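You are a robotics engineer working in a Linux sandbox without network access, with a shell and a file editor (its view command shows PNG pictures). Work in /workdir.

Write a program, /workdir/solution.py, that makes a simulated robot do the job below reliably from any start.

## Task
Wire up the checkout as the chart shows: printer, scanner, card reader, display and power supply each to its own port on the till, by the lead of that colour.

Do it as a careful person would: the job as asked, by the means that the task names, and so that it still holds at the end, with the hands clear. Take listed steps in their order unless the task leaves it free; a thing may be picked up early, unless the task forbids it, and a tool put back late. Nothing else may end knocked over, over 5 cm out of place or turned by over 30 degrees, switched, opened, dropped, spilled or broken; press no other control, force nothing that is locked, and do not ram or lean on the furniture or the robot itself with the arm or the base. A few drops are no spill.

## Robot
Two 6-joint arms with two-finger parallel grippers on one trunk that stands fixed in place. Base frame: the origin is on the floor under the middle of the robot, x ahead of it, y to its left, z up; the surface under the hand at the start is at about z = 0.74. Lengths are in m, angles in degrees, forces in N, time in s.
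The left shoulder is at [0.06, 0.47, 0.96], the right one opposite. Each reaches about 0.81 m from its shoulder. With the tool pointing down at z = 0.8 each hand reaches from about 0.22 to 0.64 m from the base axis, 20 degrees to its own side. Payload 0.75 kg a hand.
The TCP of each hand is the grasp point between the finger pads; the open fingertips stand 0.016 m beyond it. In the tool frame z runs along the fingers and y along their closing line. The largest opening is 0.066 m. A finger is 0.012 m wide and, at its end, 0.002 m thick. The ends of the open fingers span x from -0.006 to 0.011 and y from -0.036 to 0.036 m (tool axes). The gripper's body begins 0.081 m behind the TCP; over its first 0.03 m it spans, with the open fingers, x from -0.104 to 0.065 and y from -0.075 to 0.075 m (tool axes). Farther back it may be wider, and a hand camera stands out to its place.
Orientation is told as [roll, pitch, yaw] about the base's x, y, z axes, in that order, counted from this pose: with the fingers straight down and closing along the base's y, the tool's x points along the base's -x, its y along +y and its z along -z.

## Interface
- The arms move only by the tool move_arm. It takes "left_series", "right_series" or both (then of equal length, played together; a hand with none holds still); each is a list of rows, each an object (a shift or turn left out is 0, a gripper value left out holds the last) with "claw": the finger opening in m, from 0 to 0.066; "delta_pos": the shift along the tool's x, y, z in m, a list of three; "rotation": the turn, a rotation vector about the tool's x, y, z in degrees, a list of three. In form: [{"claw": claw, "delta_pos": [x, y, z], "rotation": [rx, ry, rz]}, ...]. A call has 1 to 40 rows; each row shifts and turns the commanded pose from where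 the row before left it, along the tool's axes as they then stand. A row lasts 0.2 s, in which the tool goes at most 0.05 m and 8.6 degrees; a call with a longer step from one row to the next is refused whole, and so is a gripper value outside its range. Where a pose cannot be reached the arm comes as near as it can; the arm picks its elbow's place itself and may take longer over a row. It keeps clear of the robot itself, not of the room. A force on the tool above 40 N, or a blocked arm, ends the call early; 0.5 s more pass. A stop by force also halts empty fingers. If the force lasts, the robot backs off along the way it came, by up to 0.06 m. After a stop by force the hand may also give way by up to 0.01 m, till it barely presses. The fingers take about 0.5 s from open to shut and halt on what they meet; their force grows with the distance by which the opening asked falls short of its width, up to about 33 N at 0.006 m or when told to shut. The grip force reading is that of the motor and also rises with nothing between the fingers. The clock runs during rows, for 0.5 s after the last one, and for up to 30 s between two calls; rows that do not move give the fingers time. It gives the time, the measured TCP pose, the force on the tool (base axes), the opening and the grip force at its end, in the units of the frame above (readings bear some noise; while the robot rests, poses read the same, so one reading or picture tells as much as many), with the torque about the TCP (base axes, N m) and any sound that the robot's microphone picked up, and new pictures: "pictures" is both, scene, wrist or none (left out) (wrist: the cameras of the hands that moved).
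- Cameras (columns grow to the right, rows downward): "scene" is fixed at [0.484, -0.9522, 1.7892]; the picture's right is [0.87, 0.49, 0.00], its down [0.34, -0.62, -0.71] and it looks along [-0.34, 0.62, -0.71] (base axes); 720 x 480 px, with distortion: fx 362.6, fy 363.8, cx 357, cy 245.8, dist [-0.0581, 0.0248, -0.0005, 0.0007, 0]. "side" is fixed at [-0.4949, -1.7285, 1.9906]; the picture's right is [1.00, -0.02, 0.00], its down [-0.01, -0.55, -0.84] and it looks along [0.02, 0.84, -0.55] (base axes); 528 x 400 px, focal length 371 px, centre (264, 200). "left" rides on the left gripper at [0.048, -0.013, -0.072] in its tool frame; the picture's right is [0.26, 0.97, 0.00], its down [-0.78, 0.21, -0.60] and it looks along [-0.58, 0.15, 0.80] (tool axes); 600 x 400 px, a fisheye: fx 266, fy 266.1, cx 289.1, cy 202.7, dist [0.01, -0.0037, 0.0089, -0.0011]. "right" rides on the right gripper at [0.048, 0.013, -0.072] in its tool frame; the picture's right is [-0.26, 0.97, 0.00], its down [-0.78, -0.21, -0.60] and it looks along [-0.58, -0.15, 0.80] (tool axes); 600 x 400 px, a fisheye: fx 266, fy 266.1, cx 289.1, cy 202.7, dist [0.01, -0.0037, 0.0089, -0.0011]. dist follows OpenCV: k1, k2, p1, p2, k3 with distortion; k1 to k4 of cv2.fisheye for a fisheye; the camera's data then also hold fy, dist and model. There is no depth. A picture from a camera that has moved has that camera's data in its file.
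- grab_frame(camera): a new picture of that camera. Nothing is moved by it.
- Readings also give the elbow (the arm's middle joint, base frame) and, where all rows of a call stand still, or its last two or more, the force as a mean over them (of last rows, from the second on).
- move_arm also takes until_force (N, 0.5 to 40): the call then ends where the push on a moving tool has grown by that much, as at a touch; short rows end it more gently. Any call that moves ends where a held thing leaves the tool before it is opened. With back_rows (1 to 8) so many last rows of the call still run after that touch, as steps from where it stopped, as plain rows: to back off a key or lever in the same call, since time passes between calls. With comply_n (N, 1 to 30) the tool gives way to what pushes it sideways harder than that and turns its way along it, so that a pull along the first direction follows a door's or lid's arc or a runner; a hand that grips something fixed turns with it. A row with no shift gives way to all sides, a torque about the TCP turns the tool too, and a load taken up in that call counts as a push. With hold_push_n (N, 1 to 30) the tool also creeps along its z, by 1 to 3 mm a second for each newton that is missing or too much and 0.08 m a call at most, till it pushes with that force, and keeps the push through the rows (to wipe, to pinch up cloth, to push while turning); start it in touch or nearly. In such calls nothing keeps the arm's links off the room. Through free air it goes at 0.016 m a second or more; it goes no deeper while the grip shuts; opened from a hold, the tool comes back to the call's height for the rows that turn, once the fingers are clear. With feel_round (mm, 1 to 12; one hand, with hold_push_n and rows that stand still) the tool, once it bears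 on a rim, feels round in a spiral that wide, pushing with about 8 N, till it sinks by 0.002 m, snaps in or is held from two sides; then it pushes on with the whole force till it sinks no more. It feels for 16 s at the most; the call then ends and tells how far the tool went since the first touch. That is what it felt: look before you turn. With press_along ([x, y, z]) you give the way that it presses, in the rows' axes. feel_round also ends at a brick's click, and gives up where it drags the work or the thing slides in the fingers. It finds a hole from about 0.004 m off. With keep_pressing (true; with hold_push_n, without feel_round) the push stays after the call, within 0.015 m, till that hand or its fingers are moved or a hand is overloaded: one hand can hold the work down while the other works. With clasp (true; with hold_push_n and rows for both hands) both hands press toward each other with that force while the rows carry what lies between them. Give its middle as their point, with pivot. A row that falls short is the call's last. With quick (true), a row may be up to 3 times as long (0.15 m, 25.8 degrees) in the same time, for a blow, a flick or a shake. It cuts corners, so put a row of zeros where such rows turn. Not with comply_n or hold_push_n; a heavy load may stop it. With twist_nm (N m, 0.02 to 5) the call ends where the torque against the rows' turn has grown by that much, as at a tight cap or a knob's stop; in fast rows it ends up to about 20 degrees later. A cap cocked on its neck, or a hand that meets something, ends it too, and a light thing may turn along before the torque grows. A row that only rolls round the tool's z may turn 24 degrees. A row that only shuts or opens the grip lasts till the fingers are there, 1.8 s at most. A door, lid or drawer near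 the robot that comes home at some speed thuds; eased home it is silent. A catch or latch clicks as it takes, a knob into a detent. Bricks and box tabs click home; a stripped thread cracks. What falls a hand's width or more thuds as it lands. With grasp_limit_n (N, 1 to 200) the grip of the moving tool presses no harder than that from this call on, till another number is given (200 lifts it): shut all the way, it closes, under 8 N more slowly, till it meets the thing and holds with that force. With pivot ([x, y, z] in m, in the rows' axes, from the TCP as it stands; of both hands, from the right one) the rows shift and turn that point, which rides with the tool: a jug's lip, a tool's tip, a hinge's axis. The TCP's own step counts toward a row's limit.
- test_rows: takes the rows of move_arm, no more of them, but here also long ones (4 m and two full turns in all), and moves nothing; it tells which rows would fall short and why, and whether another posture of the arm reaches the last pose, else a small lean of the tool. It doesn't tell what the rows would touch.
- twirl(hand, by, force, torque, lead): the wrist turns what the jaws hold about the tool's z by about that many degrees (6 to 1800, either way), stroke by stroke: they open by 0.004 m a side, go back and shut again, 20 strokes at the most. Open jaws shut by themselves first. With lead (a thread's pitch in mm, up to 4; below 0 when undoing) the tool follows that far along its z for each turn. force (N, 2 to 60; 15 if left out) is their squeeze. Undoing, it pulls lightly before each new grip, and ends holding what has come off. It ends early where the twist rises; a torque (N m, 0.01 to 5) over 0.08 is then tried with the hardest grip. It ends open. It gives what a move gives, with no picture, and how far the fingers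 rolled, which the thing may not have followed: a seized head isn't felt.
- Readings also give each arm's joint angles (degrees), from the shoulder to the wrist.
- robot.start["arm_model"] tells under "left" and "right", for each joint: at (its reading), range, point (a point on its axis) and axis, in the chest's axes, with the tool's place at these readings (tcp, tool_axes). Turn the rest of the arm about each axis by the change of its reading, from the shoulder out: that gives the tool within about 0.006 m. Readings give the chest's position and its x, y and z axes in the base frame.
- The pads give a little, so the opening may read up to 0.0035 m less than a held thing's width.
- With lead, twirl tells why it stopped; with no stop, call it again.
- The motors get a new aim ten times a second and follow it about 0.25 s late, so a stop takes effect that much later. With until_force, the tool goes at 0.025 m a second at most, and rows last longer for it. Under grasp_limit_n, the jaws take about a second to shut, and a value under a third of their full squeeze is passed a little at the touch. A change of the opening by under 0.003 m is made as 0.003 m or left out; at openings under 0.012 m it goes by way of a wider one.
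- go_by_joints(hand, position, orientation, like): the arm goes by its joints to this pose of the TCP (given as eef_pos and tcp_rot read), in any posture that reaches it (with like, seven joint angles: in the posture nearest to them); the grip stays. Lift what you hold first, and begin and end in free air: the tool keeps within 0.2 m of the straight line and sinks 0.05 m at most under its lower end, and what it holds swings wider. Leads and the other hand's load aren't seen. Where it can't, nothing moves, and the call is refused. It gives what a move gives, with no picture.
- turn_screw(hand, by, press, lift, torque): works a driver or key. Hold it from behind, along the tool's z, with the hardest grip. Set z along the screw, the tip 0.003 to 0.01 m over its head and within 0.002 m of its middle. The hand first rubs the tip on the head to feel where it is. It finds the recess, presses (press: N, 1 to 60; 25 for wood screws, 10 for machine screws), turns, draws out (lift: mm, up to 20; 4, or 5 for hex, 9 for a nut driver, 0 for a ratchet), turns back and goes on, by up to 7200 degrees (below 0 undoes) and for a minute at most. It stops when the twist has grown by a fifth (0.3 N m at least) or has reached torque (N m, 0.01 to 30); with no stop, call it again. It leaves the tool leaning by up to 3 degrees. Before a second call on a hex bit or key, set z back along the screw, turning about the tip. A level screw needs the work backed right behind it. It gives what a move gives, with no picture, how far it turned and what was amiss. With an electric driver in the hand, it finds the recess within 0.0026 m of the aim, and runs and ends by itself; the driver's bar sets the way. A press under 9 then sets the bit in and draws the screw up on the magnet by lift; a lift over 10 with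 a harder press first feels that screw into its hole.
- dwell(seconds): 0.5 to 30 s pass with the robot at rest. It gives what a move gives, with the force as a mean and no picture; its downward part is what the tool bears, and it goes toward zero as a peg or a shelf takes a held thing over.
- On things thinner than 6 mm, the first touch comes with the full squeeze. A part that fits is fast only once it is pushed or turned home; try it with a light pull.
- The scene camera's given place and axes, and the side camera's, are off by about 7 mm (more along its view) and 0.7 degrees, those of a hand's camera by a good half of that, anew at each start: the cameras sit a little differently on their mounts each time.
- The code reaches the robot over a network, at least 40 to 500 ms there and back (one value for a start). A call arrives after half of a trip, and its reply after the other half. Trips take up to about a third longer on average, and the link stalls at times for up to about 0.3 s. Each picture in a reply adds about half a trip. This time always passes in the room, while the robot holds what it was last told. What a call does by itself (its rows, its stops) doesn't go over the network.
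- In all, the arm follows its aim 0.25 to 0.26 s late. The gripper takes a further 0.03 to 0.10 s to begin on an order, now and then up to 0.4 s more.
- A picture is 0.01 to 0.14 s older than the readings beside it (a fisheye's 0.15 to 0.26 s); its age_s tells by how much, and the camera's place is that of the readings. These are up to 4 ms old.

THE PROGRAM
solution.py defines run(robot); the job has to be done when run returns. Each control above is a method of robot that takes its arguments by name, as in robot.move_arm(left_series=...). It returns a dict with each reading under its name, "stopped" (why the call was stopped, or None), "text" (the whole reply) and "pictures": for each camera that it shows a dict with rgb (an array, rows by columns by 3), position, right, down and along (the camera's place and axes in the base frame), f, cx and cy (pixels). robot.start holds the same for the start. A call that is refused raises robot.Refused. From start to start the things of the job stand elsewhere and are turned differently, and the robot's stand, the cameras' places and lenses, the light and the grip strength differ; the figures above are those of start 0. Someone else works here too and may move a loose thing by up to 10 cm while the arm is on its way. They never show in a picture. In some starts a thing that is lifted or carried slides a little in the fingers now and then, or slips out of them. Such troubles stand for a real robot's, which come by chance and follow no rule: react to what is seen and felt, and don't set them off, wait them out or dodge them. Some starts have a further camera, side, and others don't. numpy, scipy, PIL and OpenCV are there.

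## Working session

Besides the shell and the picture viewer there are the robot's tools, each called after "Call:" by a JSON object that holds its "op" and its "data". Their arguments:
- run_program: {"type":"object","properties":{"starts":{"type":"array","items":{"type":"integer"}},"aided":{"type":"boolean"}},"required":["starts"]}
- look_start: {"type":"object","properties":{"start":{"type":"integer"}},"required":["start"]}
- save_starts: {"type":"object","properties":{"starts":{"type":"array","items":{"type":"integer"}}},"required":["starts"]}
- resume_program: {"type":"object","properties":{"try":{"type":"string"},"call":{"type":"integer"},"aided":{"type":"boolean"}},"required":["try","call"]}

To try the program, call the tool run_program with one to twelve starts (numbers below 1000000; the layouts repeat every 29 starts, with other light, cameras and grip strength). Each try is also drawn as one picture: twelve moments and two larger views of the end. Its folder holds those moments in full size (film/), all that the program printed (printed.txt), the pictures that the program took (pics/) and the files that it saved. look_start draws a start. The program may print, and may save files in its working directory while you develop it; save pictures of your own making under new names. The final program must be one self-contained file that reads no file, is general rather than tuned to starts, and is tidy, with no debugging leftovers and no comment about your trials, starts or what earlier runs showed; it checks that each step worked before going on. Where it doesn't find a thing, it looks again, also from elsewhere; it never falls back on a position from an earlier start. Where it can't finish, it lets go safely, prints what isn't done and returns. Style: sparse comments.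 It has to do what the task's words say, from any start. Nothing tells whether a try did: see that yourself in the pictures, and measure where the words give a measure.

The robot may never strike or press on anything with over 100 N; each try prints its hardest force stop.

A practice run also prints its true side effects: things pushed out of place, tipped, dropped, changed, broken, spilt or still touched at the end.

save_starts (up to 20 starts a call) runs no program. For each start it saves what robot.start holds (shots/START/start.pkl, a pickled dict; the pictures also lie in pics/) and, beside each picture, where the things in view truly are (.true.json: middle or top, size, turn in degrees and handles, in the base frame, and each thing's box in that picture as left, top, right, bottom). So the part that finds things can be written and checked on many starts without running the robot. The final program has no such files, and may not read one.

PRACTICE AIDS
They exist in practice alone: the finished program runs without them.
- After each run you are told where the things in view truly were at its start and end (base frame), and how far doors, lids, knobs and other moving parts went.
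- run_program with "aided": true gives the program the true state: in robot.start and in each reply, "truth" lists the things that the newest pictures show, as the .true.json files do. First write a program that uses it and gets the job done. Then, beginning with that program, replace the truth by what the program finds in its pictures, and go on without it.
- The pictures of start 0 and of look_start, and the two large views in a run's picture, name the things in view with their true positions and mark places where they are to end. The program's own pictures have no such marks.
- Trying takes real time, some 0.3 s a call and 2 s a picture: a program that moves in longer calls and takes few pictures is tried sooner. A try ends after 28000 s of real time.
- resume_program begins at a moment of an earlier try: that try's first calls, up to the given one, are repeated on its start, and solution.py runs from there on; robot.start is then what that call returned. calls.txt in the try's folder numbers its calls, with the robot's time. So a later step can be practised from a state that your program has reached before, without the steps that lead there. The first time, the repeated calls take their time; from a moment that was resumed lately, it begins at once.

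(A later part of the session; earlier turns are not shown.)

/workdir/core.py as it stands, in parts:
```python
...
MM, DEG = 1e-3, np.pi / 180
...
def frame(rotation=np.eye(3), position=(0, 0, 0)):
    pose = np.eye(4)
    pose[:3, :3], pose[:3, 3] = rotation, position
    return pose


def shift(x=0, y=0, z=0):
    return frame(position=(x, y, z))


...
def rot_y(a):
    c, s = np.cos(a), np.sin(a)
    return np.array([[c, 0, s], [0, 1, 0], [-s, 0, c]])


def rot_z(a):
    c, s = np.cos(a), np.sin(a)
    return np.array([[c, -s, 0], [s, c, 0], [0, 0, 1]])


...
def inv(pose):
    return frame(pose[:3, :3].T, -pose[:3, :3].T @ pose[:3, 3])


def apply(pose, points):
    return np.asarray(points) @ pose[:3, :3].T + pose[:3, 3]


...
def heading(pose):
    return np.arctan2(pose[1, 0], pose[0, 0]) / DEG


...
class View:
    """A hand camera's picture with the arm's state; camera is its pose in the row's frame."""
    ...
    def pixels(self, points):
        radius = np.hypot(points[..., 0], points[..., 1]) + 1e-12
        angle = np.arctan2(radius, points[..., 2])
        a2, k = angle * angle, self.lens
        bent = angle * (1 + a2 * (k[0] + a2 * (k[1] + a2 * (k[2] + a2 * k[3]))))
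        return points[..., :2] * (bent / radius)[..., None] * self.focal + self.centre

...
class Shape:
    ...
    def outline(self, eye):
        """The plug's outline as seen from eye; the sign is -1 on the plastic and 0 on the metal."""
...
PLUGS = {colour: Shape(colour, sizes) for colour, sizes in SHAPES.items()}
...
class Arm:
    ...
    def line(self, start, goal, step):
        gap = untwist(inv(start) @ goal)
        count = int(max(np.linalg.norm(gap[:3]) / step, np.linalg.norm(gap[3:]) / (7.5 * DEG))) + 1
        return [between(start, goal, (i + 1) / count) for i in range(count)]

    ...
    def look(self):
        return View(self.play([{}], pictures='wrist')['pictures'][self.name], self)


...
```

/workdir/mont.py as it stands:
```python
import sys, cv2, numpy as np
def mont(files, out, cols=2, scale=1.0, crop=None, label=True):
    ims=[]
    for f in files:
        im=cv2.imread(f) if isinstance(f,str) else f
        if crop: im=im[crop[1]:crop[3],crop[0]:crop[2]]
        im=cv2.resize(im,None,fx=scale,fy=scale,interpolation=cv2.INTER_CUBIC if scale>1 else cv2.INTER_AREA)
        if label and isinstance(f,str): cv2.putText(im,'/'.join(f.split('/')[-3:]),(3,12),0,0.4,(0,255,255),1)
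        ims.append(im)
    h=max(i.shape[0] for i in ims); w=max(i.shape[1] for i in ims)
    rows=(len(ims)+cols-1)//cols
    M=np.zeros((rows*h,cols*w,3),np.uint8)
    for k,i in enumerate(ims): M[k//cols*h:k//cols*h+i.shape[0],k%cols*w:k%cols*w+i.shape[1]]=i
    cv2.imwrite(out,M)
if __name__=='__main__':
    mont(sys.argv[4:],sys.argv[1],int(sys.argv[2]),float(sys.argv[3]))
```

```bash
cd /workdir && cat > tr.py <<'E'
from core import *
import pickle,sys
np.set_printoptions(precision=1,suppress=True,linewidth=250)
def load(d): return pickle.load(open(d+'/log.pkl','rb')), pickle.load(open(d+'/trace.pkl','rb'))
def P(p): return f'({p[0,3]*1000:.0f},{p[1,3]*1000:.0f},{heading(p):.0f})'
if __name__=='__main__':
  show=sys.argv[1]
  for d in sys.argv[2:]:
    L,T=load(d); line=''; i=0; print('=====',d,[t for t in T if t[0]=='cal'][0][1][:3,3]*1000)
    for t in T:
        if t[0]=='view': i=t[3]
        if t[0]=='step': i=t[2]
        if t[0] in('plan','relay'):
            print(line); line=f'#{i} {t[0]} {t[1]} {t[3][0]}{t[2]} '+(f'{t[4]:.2f} {P(t[5])} ' if t[0]=='plan' else f'{P(t[4])}->{P(t[5])} ')
        if t[0]=='closely': line+=f'c{t[2]}/{t[3]} '
        if t[0]=='grasp' and 'g' in show: line+=f'g{t[1][:3]} '
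        if t[0]=='opening' and ('o' in show or abs(t[1]-t[2]+.001)>.0007): line+=f'o{(t[1]-t[2])*1000:.1f} '
        if t[0]=='align' and 'h' in show: line+=f'A{t[1][:3]}{t[2]}/{t[3]} '
        if t[0]=='view' and t[1]=='hand' and 'h' in show: line+=f'H{t[8]}/{t[9]} '
        if t[0]=='trouble': line+=f'\n   #{i} TROUBLE {t[1]} {t[2][:70]} '
        if t[0]=='info': line+=f' {t[1:]} '
        if t[0]=='step' and t[1] in show:
            e=t[4]; line+=f'{t[1]}{e[0]:.1f},{e[1]:.1f},{e[2]:.1f}'+(f'({t[5][0]:.0f},{t[5][1]:.0f},{t[5][2]:.0f}|{np.linalg.norm(t[3]):.0f})'+('!' if 'snap' in t[7] else '') if t[1]=='p' else '')+' '
        elif t[0]=='step' and t[1]=='p' and 'snap' in t[7]: line+=f'snap {t[4][0]:.1f}@{t[5][0]:.0f} '
        elif t[0]=='step' and t[1]=='w' and not line.endswith('W '): line+=f'#{i} stuck{t[4]} W '
    print(line)
E
python tr.py ep runs/012_start29
```

```text
===== runs/012_start29 [498.   35.9 738. ]

#52 plan 6 r(-25, 0, 0) 0.97 (-121,21,119) c39/44 
   #64 TROUBLE 6 the black plug does not show in the fingers 
#72 plan 6 r(-25, 0, 0) 1.00 (-83,-88,4) c35/44 e-1.4,-0.2,-1.3 e1.2,0.3,-0.7 e1.3,0.2,-0.5 e1.3,0.2,-0.4 e1.5,0.3,-0.4 e2.4,0.3,-0.8 e2.6,0.3,-0.8 p3.2,0.3,-0.9(2,0,0|3) p3.3,0.2,-0.9(4,0,0|5) p3.9,0.2,-0.7(6,0,0|6) p4.3,0.1,-0.7(8,-0,0|9) p4.4,0.1,-0.7(10,-0,1|14) p5.1,0.1,-0.9(12,-0,1|11) p5.4,0.1,-0.9(14,-0,2|14) p5.7,-0.2,-0.5(16,-0,2|16) p6.0,-0.1,-0.4(18,0,3|20) p7.9,-0.0,0.2(19,2,3|18) p9.2,0.1,0.5(20,3,3|22) p9.6,0.1,0.6(21,4,2|23)! 
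#119 relay 2 r(-25, 0, 0) (-76,-292,-60)->(-110,59,30) c45/55 
#134 plan 2 l(-25, 0, 0) 1.00 (-132,33,-107) c30/56 
   #145 TROUBLE 2 the grey plug does not show in the fingers 
#153 plan 2 l(-20, 0, 0) 0.87 (-101,87,-65) c26/56 
   #164 TROUBLE 2 the grey plug does not show in the fingers 
#172 plan 2 l(-20, 0, 0) 0.86 (-97,84,-62) c31/56 
   #183 TROUBLE 2 the grey plug does not show in the fingers 
#191 plan 0 l(-15, 0, 0) 0.83 (-95,86,-60) c24/58 
   #202 TROUBLE 0 the grey plug does not show in the fingers 
#210 plan 0 l(-15, 0, 0) 0.83 (-134,348,82) c32/58 e-1.5,-0.3,0.4 e-0.5,-0.1,0.0 e1.2,-0.1,-0.2 e2.3,-0.1,-0.0 e2.5,-0.1,-0.1 p3.1,-0.0,-0.4(2,0,0|9) p3.3,-0.1,-0.4(4,0,0|12) p3.4,-0.2,-0.5(6,0,0|13) p4.0,-0.3,-0.3(8,0,0|14) p5.8,-0.3,-0.3(10,0,0|13) p6.0,-0.3,-0.4(11,0,1|19) p7.8,-0.2,-0.1(13,1,1|17)! 
#248 plan 9 r(-25, 0, 0) 0.39 (-83,43,104) c21/44 
   #253 TROUBLE 9 stopped in row 7 (right hand): the force on the tool passed its limit  
#266 plan 9 r(-15, 0, 0) 0.78 (-113,-8,94) c15/47 
   #270 TROUBLE 9 the black plug does not show between the fingers 
#274 plan 9 r(-15, 0, 0) 0.78 (-113,-8,94) c19/47 o3.6 
   #278 TROUBLE 9 the fingers do not hold the black plug by its sides 
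#287 plan 9 r(-15, 0, 0) 0.78 (-114,-8,92) c19/46 o3.6 
   #291 TROUBLE 9 the fingers do not hold the black plug by its sides 
#301 plan 5 l(-30, 0, 0) 0.84 (-196,105,-92) c53/53 e-2.0,-0.4,-1.7 e-1.9,-0.5,-1.6 e-1.9,-0.5,-1.7 e-1.8,-0.6,-1.7 e-1.8,-0.6,-1.7 e-1.7,-0.7,-1.5 e-1.7,-0.6,-1.5 e-1.7,-0.7,-1.5 p-1.9,5.9,-4.0(2,0,0|10) e-1.3,-0.5,0.4 e-0.9,-0.8,0.4 e-0.1,-1.2,0.2 e-0.1,-1.2,0.3 e0.0,-1.3,0.2 e-0.0,-1.5,0.2 e0.1,-1.5,0.2 e0.1,-1.5,0.2 p0.3,0.1,0.2(2,0,0|11) p0.3,-0.1,0.2(4,0,0|10) p0.4,-0.4,0.2(6,0,0|5) p0.3,-0.5,0.4(8,0,-0|10) p0.2,-0.5,0.4(10,0,-0|9) #357 stuck[ 1.5 -1.3  0.2] W e-0.8,0.9,1.9 e-0.2,0.2,0.9 e0.1,-0.2,0.9 e0.2,-0.4,0.8 e1.2,-0.9,0.6 e1.4,-1.0,0.7 e1.3,-0.9,0.6 e1.4,-1.0,0.4 #384 stuck[ 1.9 -1.9  0.5] W e-2.1,-3.2,1.6 e-1.1,-1.9,0.7 e-0.9,-2.1,0.8 e-0.6,-2.3,0.7 e-0.4,-2.4,0.4 e-0.2,-2.6,0.4 e-0.3,-2.4,0.2 e-0.2,-1.8,-3.6 #411 stuck[ 0.1 -2.7 -3.3] W e-3.0,3.8,1.0 e-3.1,3.7,0.0 e-8.5,8.7,-10.0 e-11.5,6.0,-7.6 e-13.2,8.1,-2.4 e-17.4,7.9,-0.1 e-23.0,9.9,-1.2 e-28.7,12.9,0.0 e-5.0,2.6,-1.9 e-8.0,6.5,-9.7 e-7.1,5.6,-9.5 e-9.3,6.3,-8.5 e-12.0,6.7,-3.4 e-15.5,6.4,-3.7 e-18.8,10.1,-1.5 e-27.5,12.2,-2.0 
   #452 TROUBLE 5 the yellow plug does not go in 
#460 plan 5 r(-25, 0, 0) 0.98 (-82,-28,-1) c38/54 e-2.0,-0.1,-1.0 e-0.2,1.2,0.1 e-0.1,1.4,0.0 e-0.0,1.3,-0.0 e-0.0,1.3,-0.1 e-0.0,1.4,0.0 e-0.0,1.4,-0.1 e0.1,1.4,-0.3 p0.3,0.4,-0.3(2,0,0|8) p1.0,-0.4,-0.7(4,0,0|7) p1.5,-0.8,-0.8(6,0,0|6) p1.5,-0.7,-0.6(8,0,0|8) p1.8,-0.7,-0.3(10,1,1|8) p2.1,-0.6,-0.3(12,1,1|10) p2.2,-0.6,-0.2(14,2,1|10) p2.3,-0.7,-0.4(16,2,1|17) p2.3,-0.7,-0.4(18,3,2|16) p2.4,-0.8,-0.2(19,5,2|19) p3.8,-0.8,1.0(21,7,2|18) p4.0,-0.8,1.0(22,7,1|19) p4.3,-0.7,0.9(23,9,1|20) p4.3,-0.5,1.1(25,11,0|23) p4.7,-0.4,1.2(26,12,-0|24) p5.4,-0.4,1.2(28,14,-1|25) p7.7,-0.2,1.7(28,14,-2|24)! 
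#513 plan 8 r(-30, 0, 0) 0.64 (-124,117,47) c51/54 e-2.0,-0.0,-0.1 e-0.9,0.5,0.2 e-0.1,0.9,0.1 e1.1,0.4,-0.0 e1.2,0.3,-0.2 e3.1,0.4,-0.2 p3.2,0.6,-1.0(2,0,0|16) p3.2,0.7,-1.3(4,0,0|14) p3.2,0.7,-1.2(6,0,0|15) p3.2,0.7,-1.2(8,-0,1|15) p3.1,0.6,-1.3(10,-1,1|16) p3.8,0.5,-1.1(12,-1,2|14) p4.1,0.4,-1.2(14,-1,3|21) p5.9,-0.0,-0.3(16,-2,4|15) p6.2,-0.1,-0.4(17,-2,4|21) p6.6,0.1,-0.7(19,-2,4|22) p8.2,0.1,0.2(21,-2,4|23)! 
#557 plan 4 r(-35, 0, 0) 0.48 (-195,-130,84) c48/51 e-0.9,-0.1,0.5 e-0.3,-0.4,0.2 e-0.1,-0.4,0.2 e0.2,-0.5,-0.3 e1.4,0.5,-0.2 e1.5,0.6,-0.1 e1.6,0.7,-0.3 e1.6,0.7,-0.3 p1.5,0.5,-0.5(2,0,0|9) p1.5,0.5,-0.5(4,0,0|8) p2.0,0.1,-0.4(6,0,0|10) p3.2,0.2,-0.5(8,-0,0|11) p3.9,0.1,-0.4(9,-0,1|7) p5.8,0.2,-0.4(11,-0,1|16) p6.1,0.1,-0.3(12,-0,1|16) p6.9,0.0,-0.3(14,0,1|15) p7.3,0.1,-0.2(15,2,1|17) p8.0,0.3,-0.2(17,4,1|14) p10.9,0.6,-0.1(18,6,2|10)! 
#602 plan 7 r(-25, 0, 0) 1.00 (-128,-154,-23) c44/54 
   #613 TROUBLE 7 the blue plug does not show in the fingers 
#621 plan 7 r(-25, 0, 0) 1.00 (-80,-192,-36) c53/53 e-1.6,-0.2,-0.4 e0.1,1.3,0.3 e1.5,-0.4,-0.3 e1.9,0.2,-0.2 e2.1,0.2,-0.2 e2.2,0.3,-0.5 e2.3,0.3,-0.5 e2.9,0.3,-0.4 p4.1,0.4,-0.8(2,0,0|8) p4.1,0.3,-0.8(3,0,0|10) p4.1,0.4,-0.8(5,0,0|8) p5.7,0.0,-0.4(7,0,0|7) p5.8,0.1,-0.5(8,-0,0|11) p6.1,-0.0,-0.4(10,-0,1|12) p6.8,0.1,-0.3(12,-0,1|14) p7.0,0.0,-0.3(14,-0,1|17) p7.3,-0.1,-0.3(16,-0,1|18) p7.4,0.0,-0.3(18,-0,1|20) p7.7,0.0,-0.3(20,-0,2|22) p8.4,0.1,0.2(22,-0,2|27) p11.0,0.0,0.8(24,-0,2|22) p11.3,0.0,0.6(25,-0,1|30) p11.3,0.1,0.6(27,1,1|33) p11.5,-0.1,0.2(26,1,0|30) p11.5,-0.1,0.0(28,2,0|30) p11.7,-0.0,-0.0(30,4,0|34) p18.4,0.2,0.9(30,3,0|27)! 
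#675 plan 3 l(-25, 0, 0) 1.00 (-112,364,111) c56/56 e-1.1,-1.0,0.5 e0.7,-1.0,0.0 e0.9,-1.2,-0.0 e1.0,-1.2,-0.0 e1.1,-1.2,-0.1 e1.1,-1.3,-0.1 e1.1,-1.3,-0.1 e1.2,-1.3,-0.2 p2.2,-0.7,-0.0(2,0,0|7) p2.2,-0.9,0.1(3,0,0|6) p2.5,-0.7,0.1(5,0,0|5) p3.0,-0.4,-0.0(7,0,0|7) p3.1,-0.6,-0.0(9,0,0|8) p3.2,-0.8,0.0(11,1,0|11) p3.3,-0.9,0.0(13,1,0|11) p3.9,-1.0,0.3(15,2,0|14) p4.1,-1.3,0.3(17,2,-0|15) p5.2,-1.3,0.3(18,1,-0|19) p5.4,-1.4,0.2(19,1,-0|18) p8.2,-1.3,0.3(20,-0,-1|17)! 
#721 plan 1 l(-25, 0, 0) 1.00 (-82,360,98) c56/56 
   #725 TROUBLE 1 stopped in row 6 (left hand): the held thing left the tool; the comman 
#735 plan 1 l(-25, 0, 0) 1.00 (-87,355,90) c56/56 e-1.0,-0.2,-0.7 e0.8,-1.1,-0.1 e1.0,-1.0,-0.1 e1.5,-1.1,-0.3 e1.5,-1.0,-0.4 e1.7,-0.9,-0.4 e1.7,-0.9,-0.4 e3.4,-0.3,-0.3 p3.8,-0.0,-0.5(2,0,0|8) p3.8,-0.1,-0.4(4,0,0|4) p4.4,-0.1,-0.5(6,0,0|6) p4.4,-0.3,-0.5(8,0,0|8) p4.5,-0.4,-0.4(10,0,1|10) p4.5,-0.5,-0.5(12,0,1|10) p4.9,-0.3,-0.3(14,1,1|13) p5.5,-0.4,-0.2(16,1,1|15) p5.6,-0.5,-0.2(18,1,1|19) p5.7,-0.7,-0.2(20,1,2|19) p5.9,-0.8,-0.3(22,2,2|22) p6.1,-0.9,-0.2(24,2,2|22) p7.0,-0.9,0.3(26,3,2|25) p7.2,-1.1,0.3(27,3,2|27) p7.4,-1.1,0.4(29,4,2|29) p8.2,-1.0,0.9(31,3,1|27) p8.8,-1.1,1.2(31,3,1|30) p14.6,-0.9,3.2(31,4,0|30)! 
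```

View /workdir/runs/012_start29/film.png

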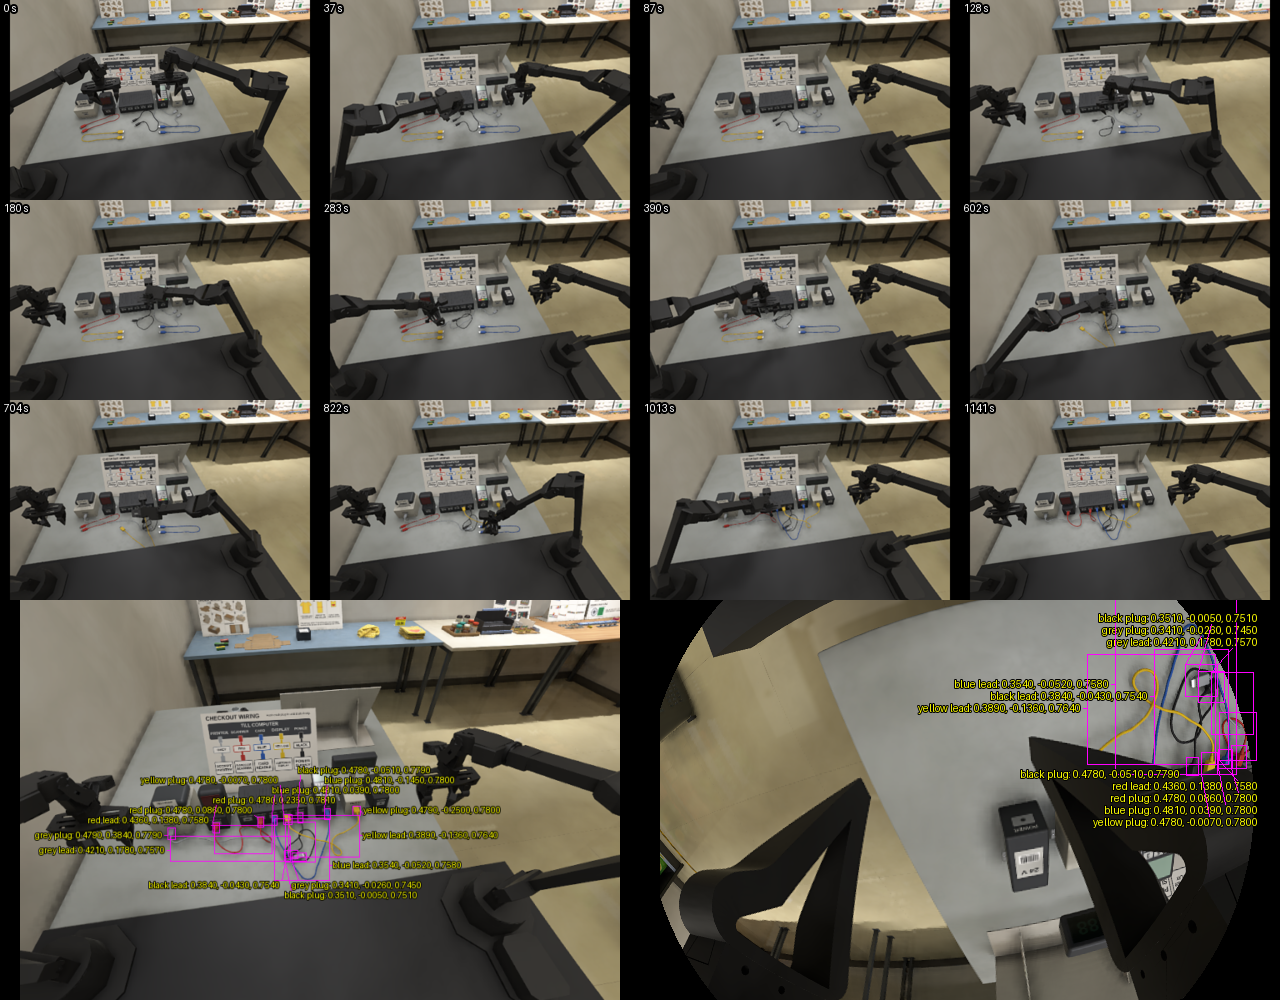

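```bash
cd /workdir && cat > vw.py <<'E'
from core import *
import pickle,sys
from mont import mont
class FA: pass
_c={}
def load(d):
    if d not in _c: _c.clear(); _c[d]=pickle.load(open(d+'/log.pkl','rb')), pickle.load(open(d+'/trace.pkl','rb'))
    return _c[d]
def views(d,tags=None):
    L,T=load(d); cal=[t for t in T if t[0]=='cal'][0]; seated=set(); k=None
    for t in T:
        if t[0]=='plan': k=t[1]
        if t[0]=='step' and t[1]=='p' and 'snap' in t[7]: seated=seated|{k}
        if t[0]!='view' or (tags and t[1] not in tags): continue
        _,tag,name,i,cam,op,*more=t
        a=FA(); a.mount=cal[2][name=='right'][2]; a.q=a.reading=None; a.opening=op; a.pose=lambda:np.eye(4); a.row=cal[1]; a.name=name
        v=View(L[i][2]['pictures'][name],a); v.raw=L[i][2]['pictures'][name]['rgb']; v.camera=cam; v.tag=tag; v.more=more; v.i=i; v.k=k; v.seated=seated; v.truth=L[i][2].get('truth',[]); v.d=d
        yield v
def truth(v,c):
    out=[]
    for t in v.truth:
        if t['name']==c+' plug':
            p=inv(v.arm.row)@frame(rot_z((t['yaw']+90)*DEG)@rot_y((90-t['tilt'])*DEG),t['centre'])@shift(t['size'][2]/2-PLUGS[c].nose); out.append(p)
    return out
def full(v,marks=(),scale=1):
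    im=(255*(v.raw[...,::-1]/255)**.7).astype(np.uint8).copy()
    for sh,p,col in marks:
        T=inv(v.camera)@p; E=sh.outline(inv(T)[:3,3])
        for u in v.pixels(apply(T,E.at[E.clear])): cv2.circle(im,tuple(u.round().astype(int).tolist()),0,col,-1)
    im=cv2.resize(im[::-1,::-1],None,fx=scale,fy=scale,interpolation=cv2.INTER_AREA); cv2.putText(im,f'{v.d[-2:]} #{v.i} {v.tag} {v.arm.name[0]}',(3,14),0,.5,(0,255,255)); return im
def crop(v,sh,T,size=55,px=330,dots=True,img=None,text=''):
    c=v.pixels(apply(T,[-.008,0,0])); s=px/2/size
    A=np.array([[-s,0,px/2+s*c[0]],[0,-s,px/2+s*c[1]]]); im=cv2.warpAffine((v.raw if img is None else img).astype(np.float32),A,(px,px),flags=cv2.INTER_CUBIC).clip(0,255)
    im=(255*(im/255)**0.6).astype(np.uint8)[...,::-1].copy()
    if dots:
        E=sh.outline(inv(T)[:3,3])
        for u in v.pixels(apply(T,E.at[E.clear])): cv2.circle(im,tuple((A@np.r_[u,1]).round().astype(int).tolist()),1,(0,255,0),-1)
    cv2.putText(im,f'{v.d[-2:]} #{v.i} {v.tag} {text}',(3,14),0,.5,(0,255,255)); return im
if __name__=='__main__':
    d,a,b,tags,cols=sys.argv[1:6]; sc=float(sys.argv[6]) if len(sys.argv)>6 else 1
    mont([full(v,scale=sc) for v in views(d,tags.split(',') if tags!='-' else None) if int(a)<=v.i<=int(b)],'v/a.png',int(cols))
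E
python vw.py runs/012_start29 112 290 down,hover,hand 5 0.6
```

```text
(no output)
```

View /workdir/v/a.png

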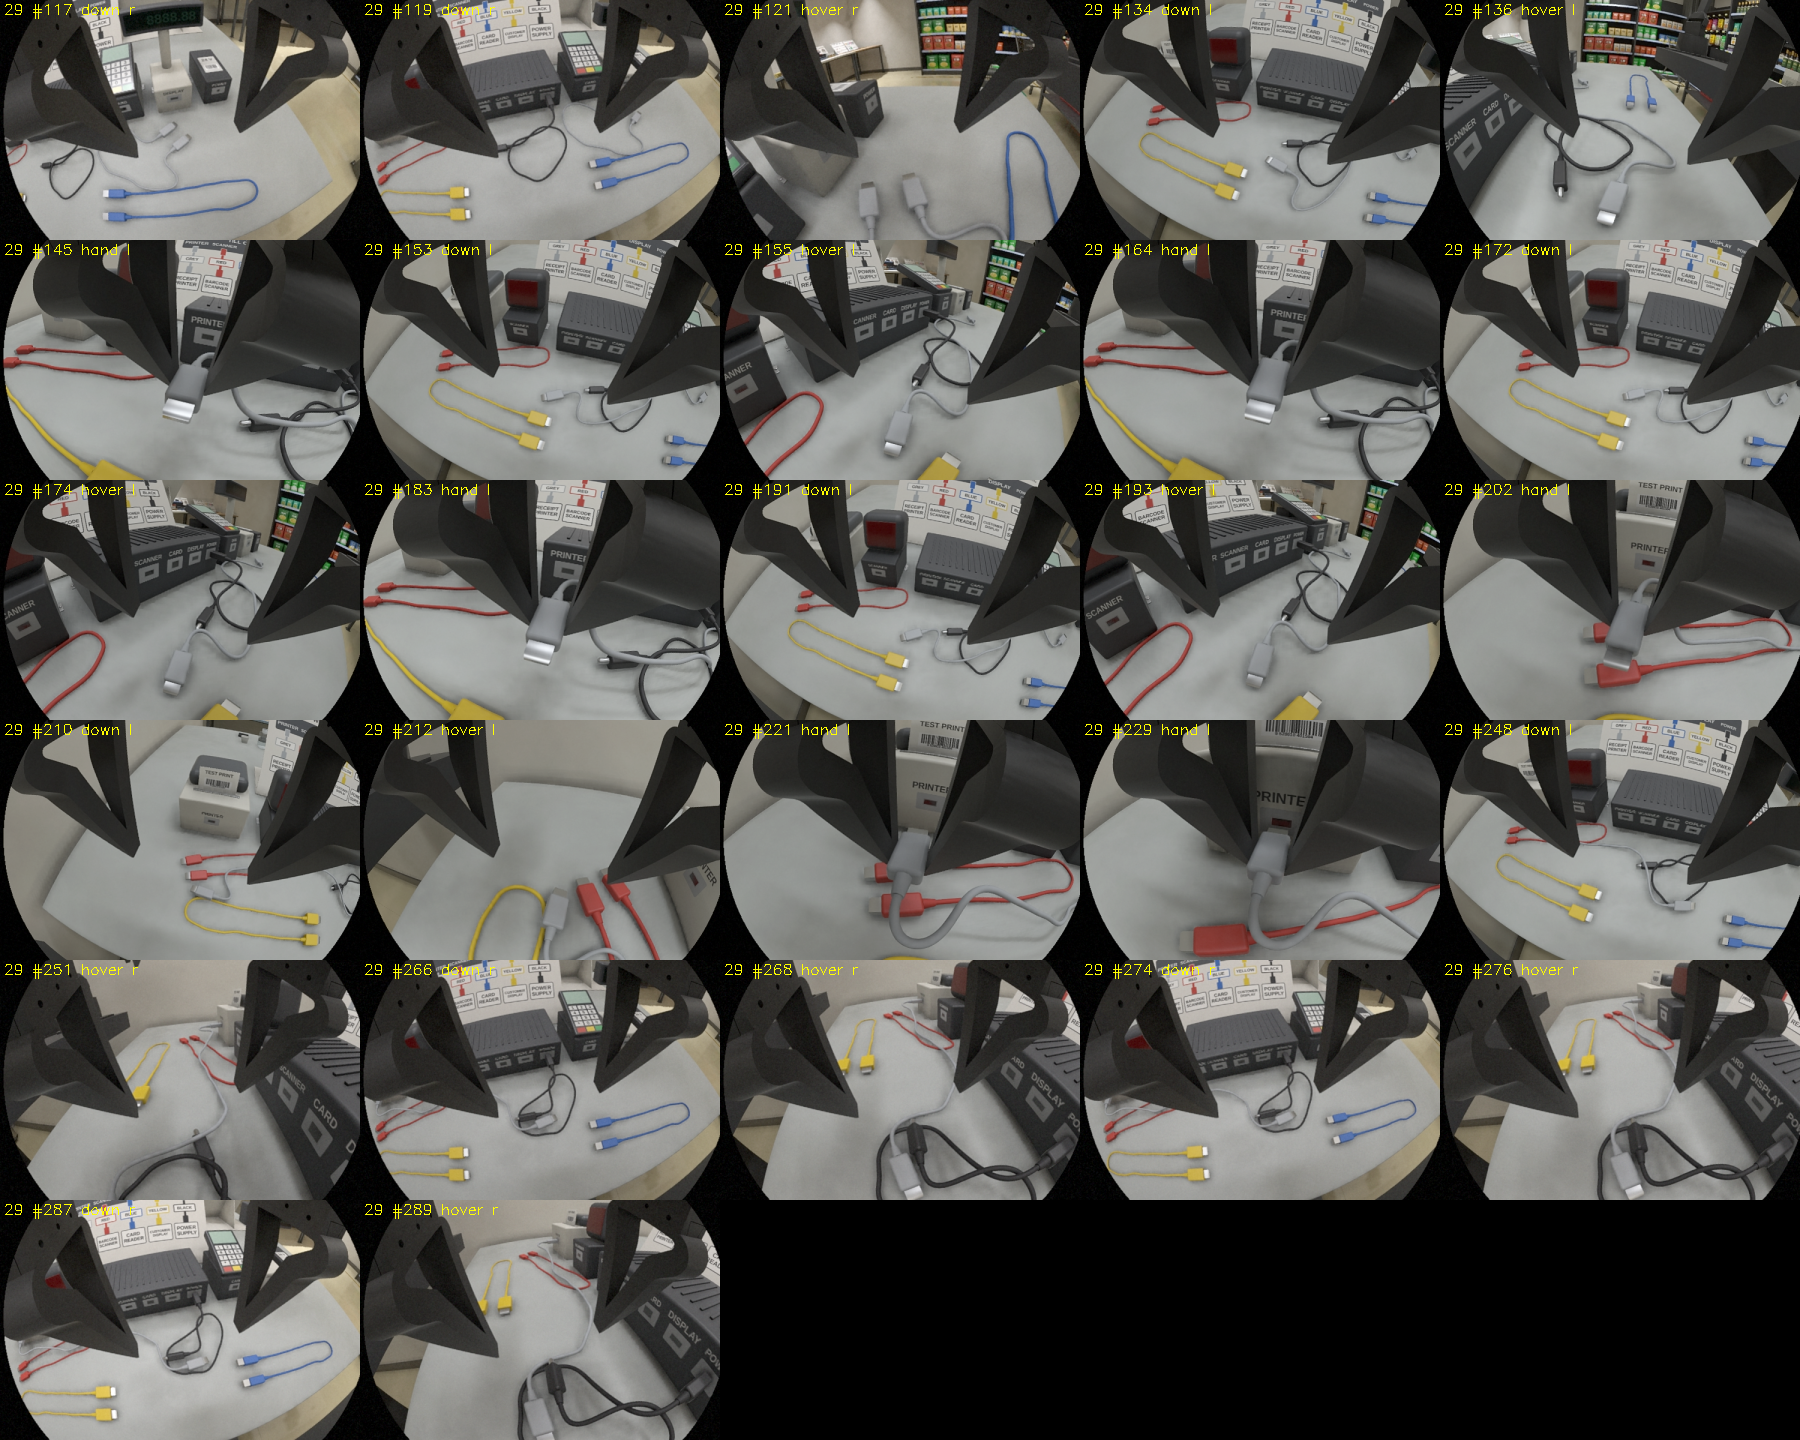

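```bash
cd /workdir && python - <<'E'
from tr import *
L,T=load('runs/012_start29')
for i in range(251,256):
    n,k,r=L[i]; print(i,n,len(list(k.values())[0]),r['right_eef_pos'],r['right_tcp_rot'],r['right_wrist_force'],r['right_joint angles'],r['right_opening'],r['stopped'])
    if i==253: print([ (np.round(np.array(x['delta_pos'])*1000,1),np.round(x['rotation'],1)) for x in k['right_series']])
print(L[725][2]['text'][:150],L[725][2]['stopped'],L[725][2]['left_opening'])
E
python tr.py x runs/012_start41
```

```text
251 move_arm 1 [0.4117, 0.0652, 0.8115] [-0.7, -23.6, 104.9] [5.0, 5.7, -0.6] [51.1, 62.1, 0.0, 38.2, 20.2, 66.1, -59.7] 0.0658 None
252 move_arm 4 [0.4122, 0.0649, 0.7759] [-0.3, -23.6, 104.5] [2.0, 3.1, -1.5] [50.9, 65.5, 0.0, 38.3, 20.9, 63.1, -60.9] 0.0338 None
253 move_arm 1 [0.4123, 0.065, 0.7762] [-0.3, -23.6, 104.5] [3.1, 2.7, -2.6] [50.9, 65.5, 0.0, 38.3, 20.9, 63.1, -60.9] 0.0338 None
===== runs/012_start41 [444.2  -8.4 738.7]

#52 plan 6 r(-25, 0, 0) 1.00 (-112,58,75) c44/44 
   #64 TROUBLE 6 the black plug does not show in the fingers 
#72 plan 6 r(-25, 0, 0) 1.00 (-73,48,74) c44/44 
   #83 TROUBLE 6 the black plug does not show in the fingers 
#91 plan 6 r(-20, 0, 0) 0.89 (-98,-32,40) c45/45 
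   #102 TROUBLE 6 the black plug does not show in the fingers 
#110 plan 6 r(-20, 0, 0) 0.91 (-92,-37,37) c45/45 
   #121 TROUBLE 6 the black plug does not show in the fingers 
#131 relay 2 r(-25, 0, 0) (-82,-428,-93)->(-110,-111,-90) c39/53 
#145 plan 2 l(-25, 0, 0) 1.00 (-141,-106,-113) c41/54 
   #181 TROUBLE 2 stopped in row 2 (left hand): the arm was blocked; the commanded pose  
#190 plan 2 l(-25, 0, 0) 1.00 (-87,71,-15) c38/55 snap 7.9@26 
   #259 TROUBLE 0 no loose grey plug is in reach 
   #282 TROUBLE 0 no loose grey plug is in reach 
   #306 TROUBLE 0 no loose grey plug is in reach 
   #330 TROUBLE 0 no loose grey plug is in reach 
#335 plan 9 r(-15, 0, 0) 0.53 (-124,1,65) c37/47 o-11.7 
   #339 TROUBLE 9 the fingers do not hold the black plug by its sides 
#348 plan 9 r(-15, 0, 0) 0.53 (-124,2,62) c32/47 o-11.7 
   #352 TROUBLE 9 the fingers do not hold the black plug by its sides 
#361 plan 9 r(-15, 0, 0) 0.53 (-123,3,61) c32/47 o-11.7 
   #365 TROUBLE 9 the fingers do not hold the black plug by its sides 
#374 plan 9 r(-15, 0, 0) 0.53 (-124,4,60) c32/47 
   #378 TROUBLE 9 stopped in row 1 (right hand): the force on the tool passed its limit  
#386 plan 5 l(-35, -10, 0) 0.43 (-187,70,-84) c56/56 
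   #397 TROUBLE 5 the yellow plug does not show in the fingers 
#405 plan 5 r(-25, 0, 0) 0.99 (-85,-40,25) c11/58 
   #410 TROUBLE 5 the yellow plug does not show between the fingers 
#414 plan 5 r(-25, 0, 0) 0.99 (-85,-40,25) c10/56 
   #418 TROUBLE 5 the yellow plug does not show between the fingers 
#422 plan 5 r(-25, 0, 0) 0.99 (-85,-40,25) c12/57 
   #426 TROUBLE 5 the yellow plug does not show between the fingers 
#430 plan 8 r(-15, 0, 0) 0.78 (-85,-40,25) c12/58 
   #434 TROUBLE 8 the yellow plug does not show between the fingers 
#438 plan 8 r(-15, 0, 0) 0.78 (-85,-40,25) c16/58 
   #442 TROUBLE 8 the yellow plug does not show between the fingers 
#446 plan 8 r(-15, 0, 0) 0.78 (-85,-40,25) c21/57 
   #450 TROUBLE 8 the yellow plug does not show between the fingers 
#454 plan 8 r(-15, 0, 0) 0.78 (-85,-40,25) c19/59 
   #458 TROUBLE 8 the yellow plug does not show between the fingers 
#462 plan 4 r(-25, 0, 0) 1.00 (-197,-131,120) c53/54 snap 12.0@19 
#508 plan 7 r(-25, 0, 0) 1.00 (-119,-57,124) c39/53 o-0.2 o-0.2 
   #512 TROUBLE 7 stopped in row 9 (right hand): the force on the tool passed its limit  
#523 plan 7 r(-25, 0, 0) 1.00 (-124,-25,119) c44/54 
   #534 TROUBLE 7 the blue plug does not show in the fingers 
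#542 plan 7 r(-25, -10, 0) 0.73 (-88,-157,24) c40/53 
   #583 TROUBLE 7 stopped in row 2 (right hand): the arm was blocked; the commanded pose Traceback (most recent call last):
  File "<stdin>", line 5, in <module>
KeyError: 'delta_pos'
```

View /workdir/runs/012_start41/film.png

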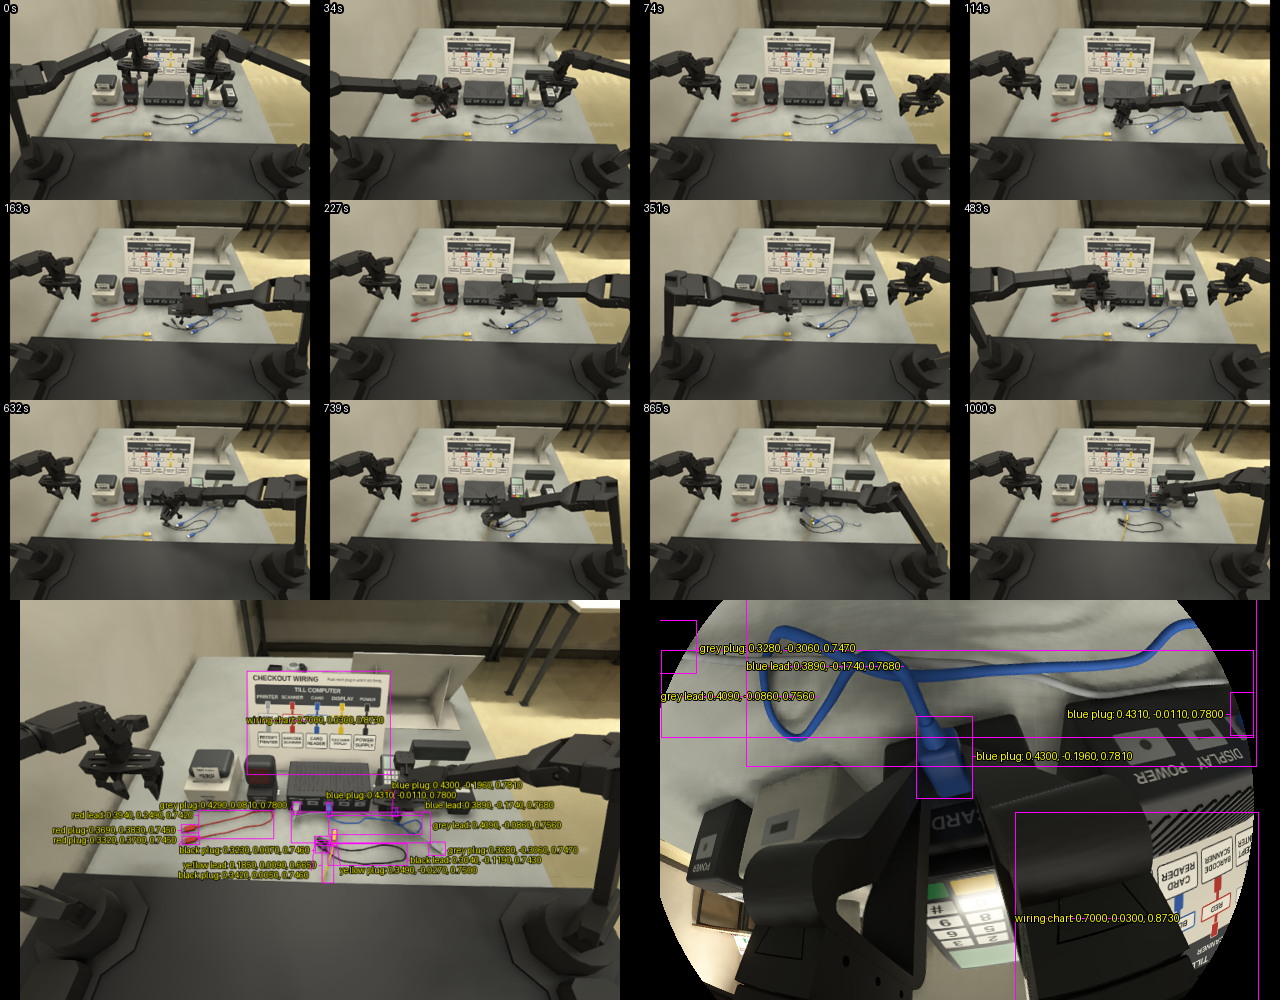

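```bash
cd /workdir && python - <<'E'
from tr import *
np.set_printoptions(precision=3,suppress=True,linewidth=250)
for d,rs in (('runs/012_start29',(range(253,259),range(725,730))),('runs/012_start41',(range(378,383),range(512,517)))):
  L,T=load(d)
  for rg in rs:
    for i in rg:
        n,k,r=L[i]; s=list(k)[0][:-7] if n=='move_arm' else k['hand']
        print(i,n,len(list(k.values())[0]),r[s+'_eef_pos'],r[s+'_tcp_rot'],r[s+'_wrist_force'],r[s+'_joint angles'],r[s+'_opening'],(r['stopped'] or '')[:200],r.get('heard'))
    print()
E
python vw.py runs/012_start41 125 545 down,hand 6 0.5
```

```text
253 move_arm 1 [0.4123, 0.065, 0.7762] [-0.3, -23.6, 104.5] [3.1, 2.7, -2.6] [50.9, 65.5, 0.0, 38.3, 20.9, 63.1, -60.9] 0.0338  None
254 move_arm 1 [0.4118, 0.0644, 0.7767] [-0.1, -23.5, 104.5] [-3.1, -2.7, -1.7] [50.9, 65.4, 0.0, 38.2, 20.9, 63.5, -60.9] 0.0238  None
255 move_arm 5 [0.413, 0.0601, 0.7594] [-0.5, -24.3, 103.9] [-3.4, -2.5, 4.0] [50.5, 65.2, 0.0, 42.4, 22.2, 59.0, -62.7] 0.0244  None
256 move_arm 1 [0.4138, 0.0599, 0.7597] [-0.7, -24.2, 104.2] [-2.2, -0.2, 2.9] [50.5, 65.2, 0.0, 42.3, 22.0, 59.0, -62.8] 0.0112  None
257 move_arm 6 [0.4177, 0.0581, 0.8192] [-1.2, -23.8, 104.0] [-1.1, -1.8, -0.8] [50.2, 59.8, 0.0, 41.3, 20.2, 64.8, -60.0] 0.0111  None
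258 move_arm 19 [0.388, -0.0188, 0.843] [-1.9, -28.8, 76.9] [-4.1, -1.9, 1.1] [50.2, 33.3, 0.0, 89.0, 20.4, 32.5, -41.1] 0.0108 stopped in row 7 (right hand): the force on the tool passed its limit at 52 N (the readings are from after the stop); the commanded pose is now the measured one None

725 move_arm 1 [0.4209, 0.3879, 0.7918] [2.2, -28.4, 95.0] [-0.2, 0.2, 2.1] [25.0, 31.6, 0.0, 104.6, -26.0, 63.3, 136.4] 0.0387  None
726 move_arm 1 [0.421, 0.3874, 0.7915] [2.1, -28.2, 95.0] [1.5, -0.5, 0.2] [25.0, 31.6, 0.0, 104.6, -25.9, 63.1, 136.4] 0.0289  None
727 move_arm 6 [0.426, 0.3846, 0.7685] [1.0, -28.8, 96.7] [-8.7, 1.7, 12.5] [25.4, 35.6, 0.0, 103.1, -27.0, 61.3, 139.6] 0.0286  None
728 move_arm 1 [0.4263, 0.3844, 0.7685] [1.0, -28.6, 96.6] [-8.5, 0.8, 10.7] [25.4, 35.6, 0.0, 103.1, -26.9, 61.2, 139.5] 0.0157  None
729 move_arm 6 [0.4263, 0.3855, 0.8227] [2.6, -28.4, 94.2] [-0.8, 0.7, -0.9] [25.0, 28.5, 0.0, 102.5, -24.9, 68.2, 133.2] 0.0 stopped in row 6 (left hand): the held thing left the tool; the commanded pose is now the measured one None

378 move_arm 1 [0.3173, -0.0244, 0.7784] [-2.3, -13.9, 66.1] [1.3, 3.4, -0.5] [60.4, 38.1, 0.0, 90.6, -1.6, 37.3, -4.4] 0.0338  None
379 move_arm 1 [0.3169, -0.0242, 0.7784] [-2.1, -14.0, 66.2] [0.5, 1.1, -1.5] [60.3, 38.1, 0.0, 90.6, -1.1, 37.3, -4.9] 0.0241  None
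380 move_arm 5 [0.3194, -0.0214, 0.7665] [-2.4, -15.1, 65.3] [-0.9, -2.7, 6.4] [60.4, 39.6, 0.0, 90.7, -1.9, 34.5, -3.3] 0.0241  None
381 move_arm 1 [0.3152, -0.0189, 0.7636] [-2.2, -15.0, 65.5] [-1.2, 1.2, 1.7] [60.9, 40.0, 0.0, 90.6, -1.8, 34.3, -3.0] 0.0079 stopped in row 1 (right hand): the force on the tool passed its limit at 40 N (the readings are from after the stop); the commanded pose is now the measured one None
382 move_arm 6 [0.3204, -0.0189, 0.8784] [-2.6, -15.2, 65.0] [0.0, 0.6, -0.3] [60.6, 28.4, 0.0, 86.2, -1.9, 50.1, -3.1] 0.0079  None

512 move_arm 1 [0.3363, -0.0878, 0.7763] [-1.4, -24.4, 129.9] [-0.2, 0.3, 0.3] [44.2, 37.9, 0.0, 94.3, 32.7, 49.2, -107.5] 0.0371  None
513 move_arm 1 [0.3365, -0.0879, 0.7765] [-1.3, -24.3, 129.8] [-2.4, -2.4, -0.9] [44.2, 37.9, 0.0, 94.2, 32.6, 49.3, -107.3] 0.027  None
514 move_arm 5 [0.3395, -0.0821, 0.7583] [-2.3, -24.5, 130.2] [1.2, 1.0, 1.4] [44.4, 40.8, 0.0, 93.2, 34.1, 46.9, -109.2] 0.027  None
515 move_arm 1 [0.3381, -0.0811, 0.7581] [-2.5, -24.4, 130.8] [2.2, 2.3, 0.1] [44.6, 40.8, 0.0, 93.2, 34.0, 46.9, -109.5] 0.0148  None
516 move_arm 6 [0.3358, -0.0837, 0.8153] [-2.5, -24.3, 131.3] [1.0, 1.6, -0.3] [44.6, 33.3, 0.0, 93.7, 30.7, 53.0, -105.0] 0.0148  None
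```

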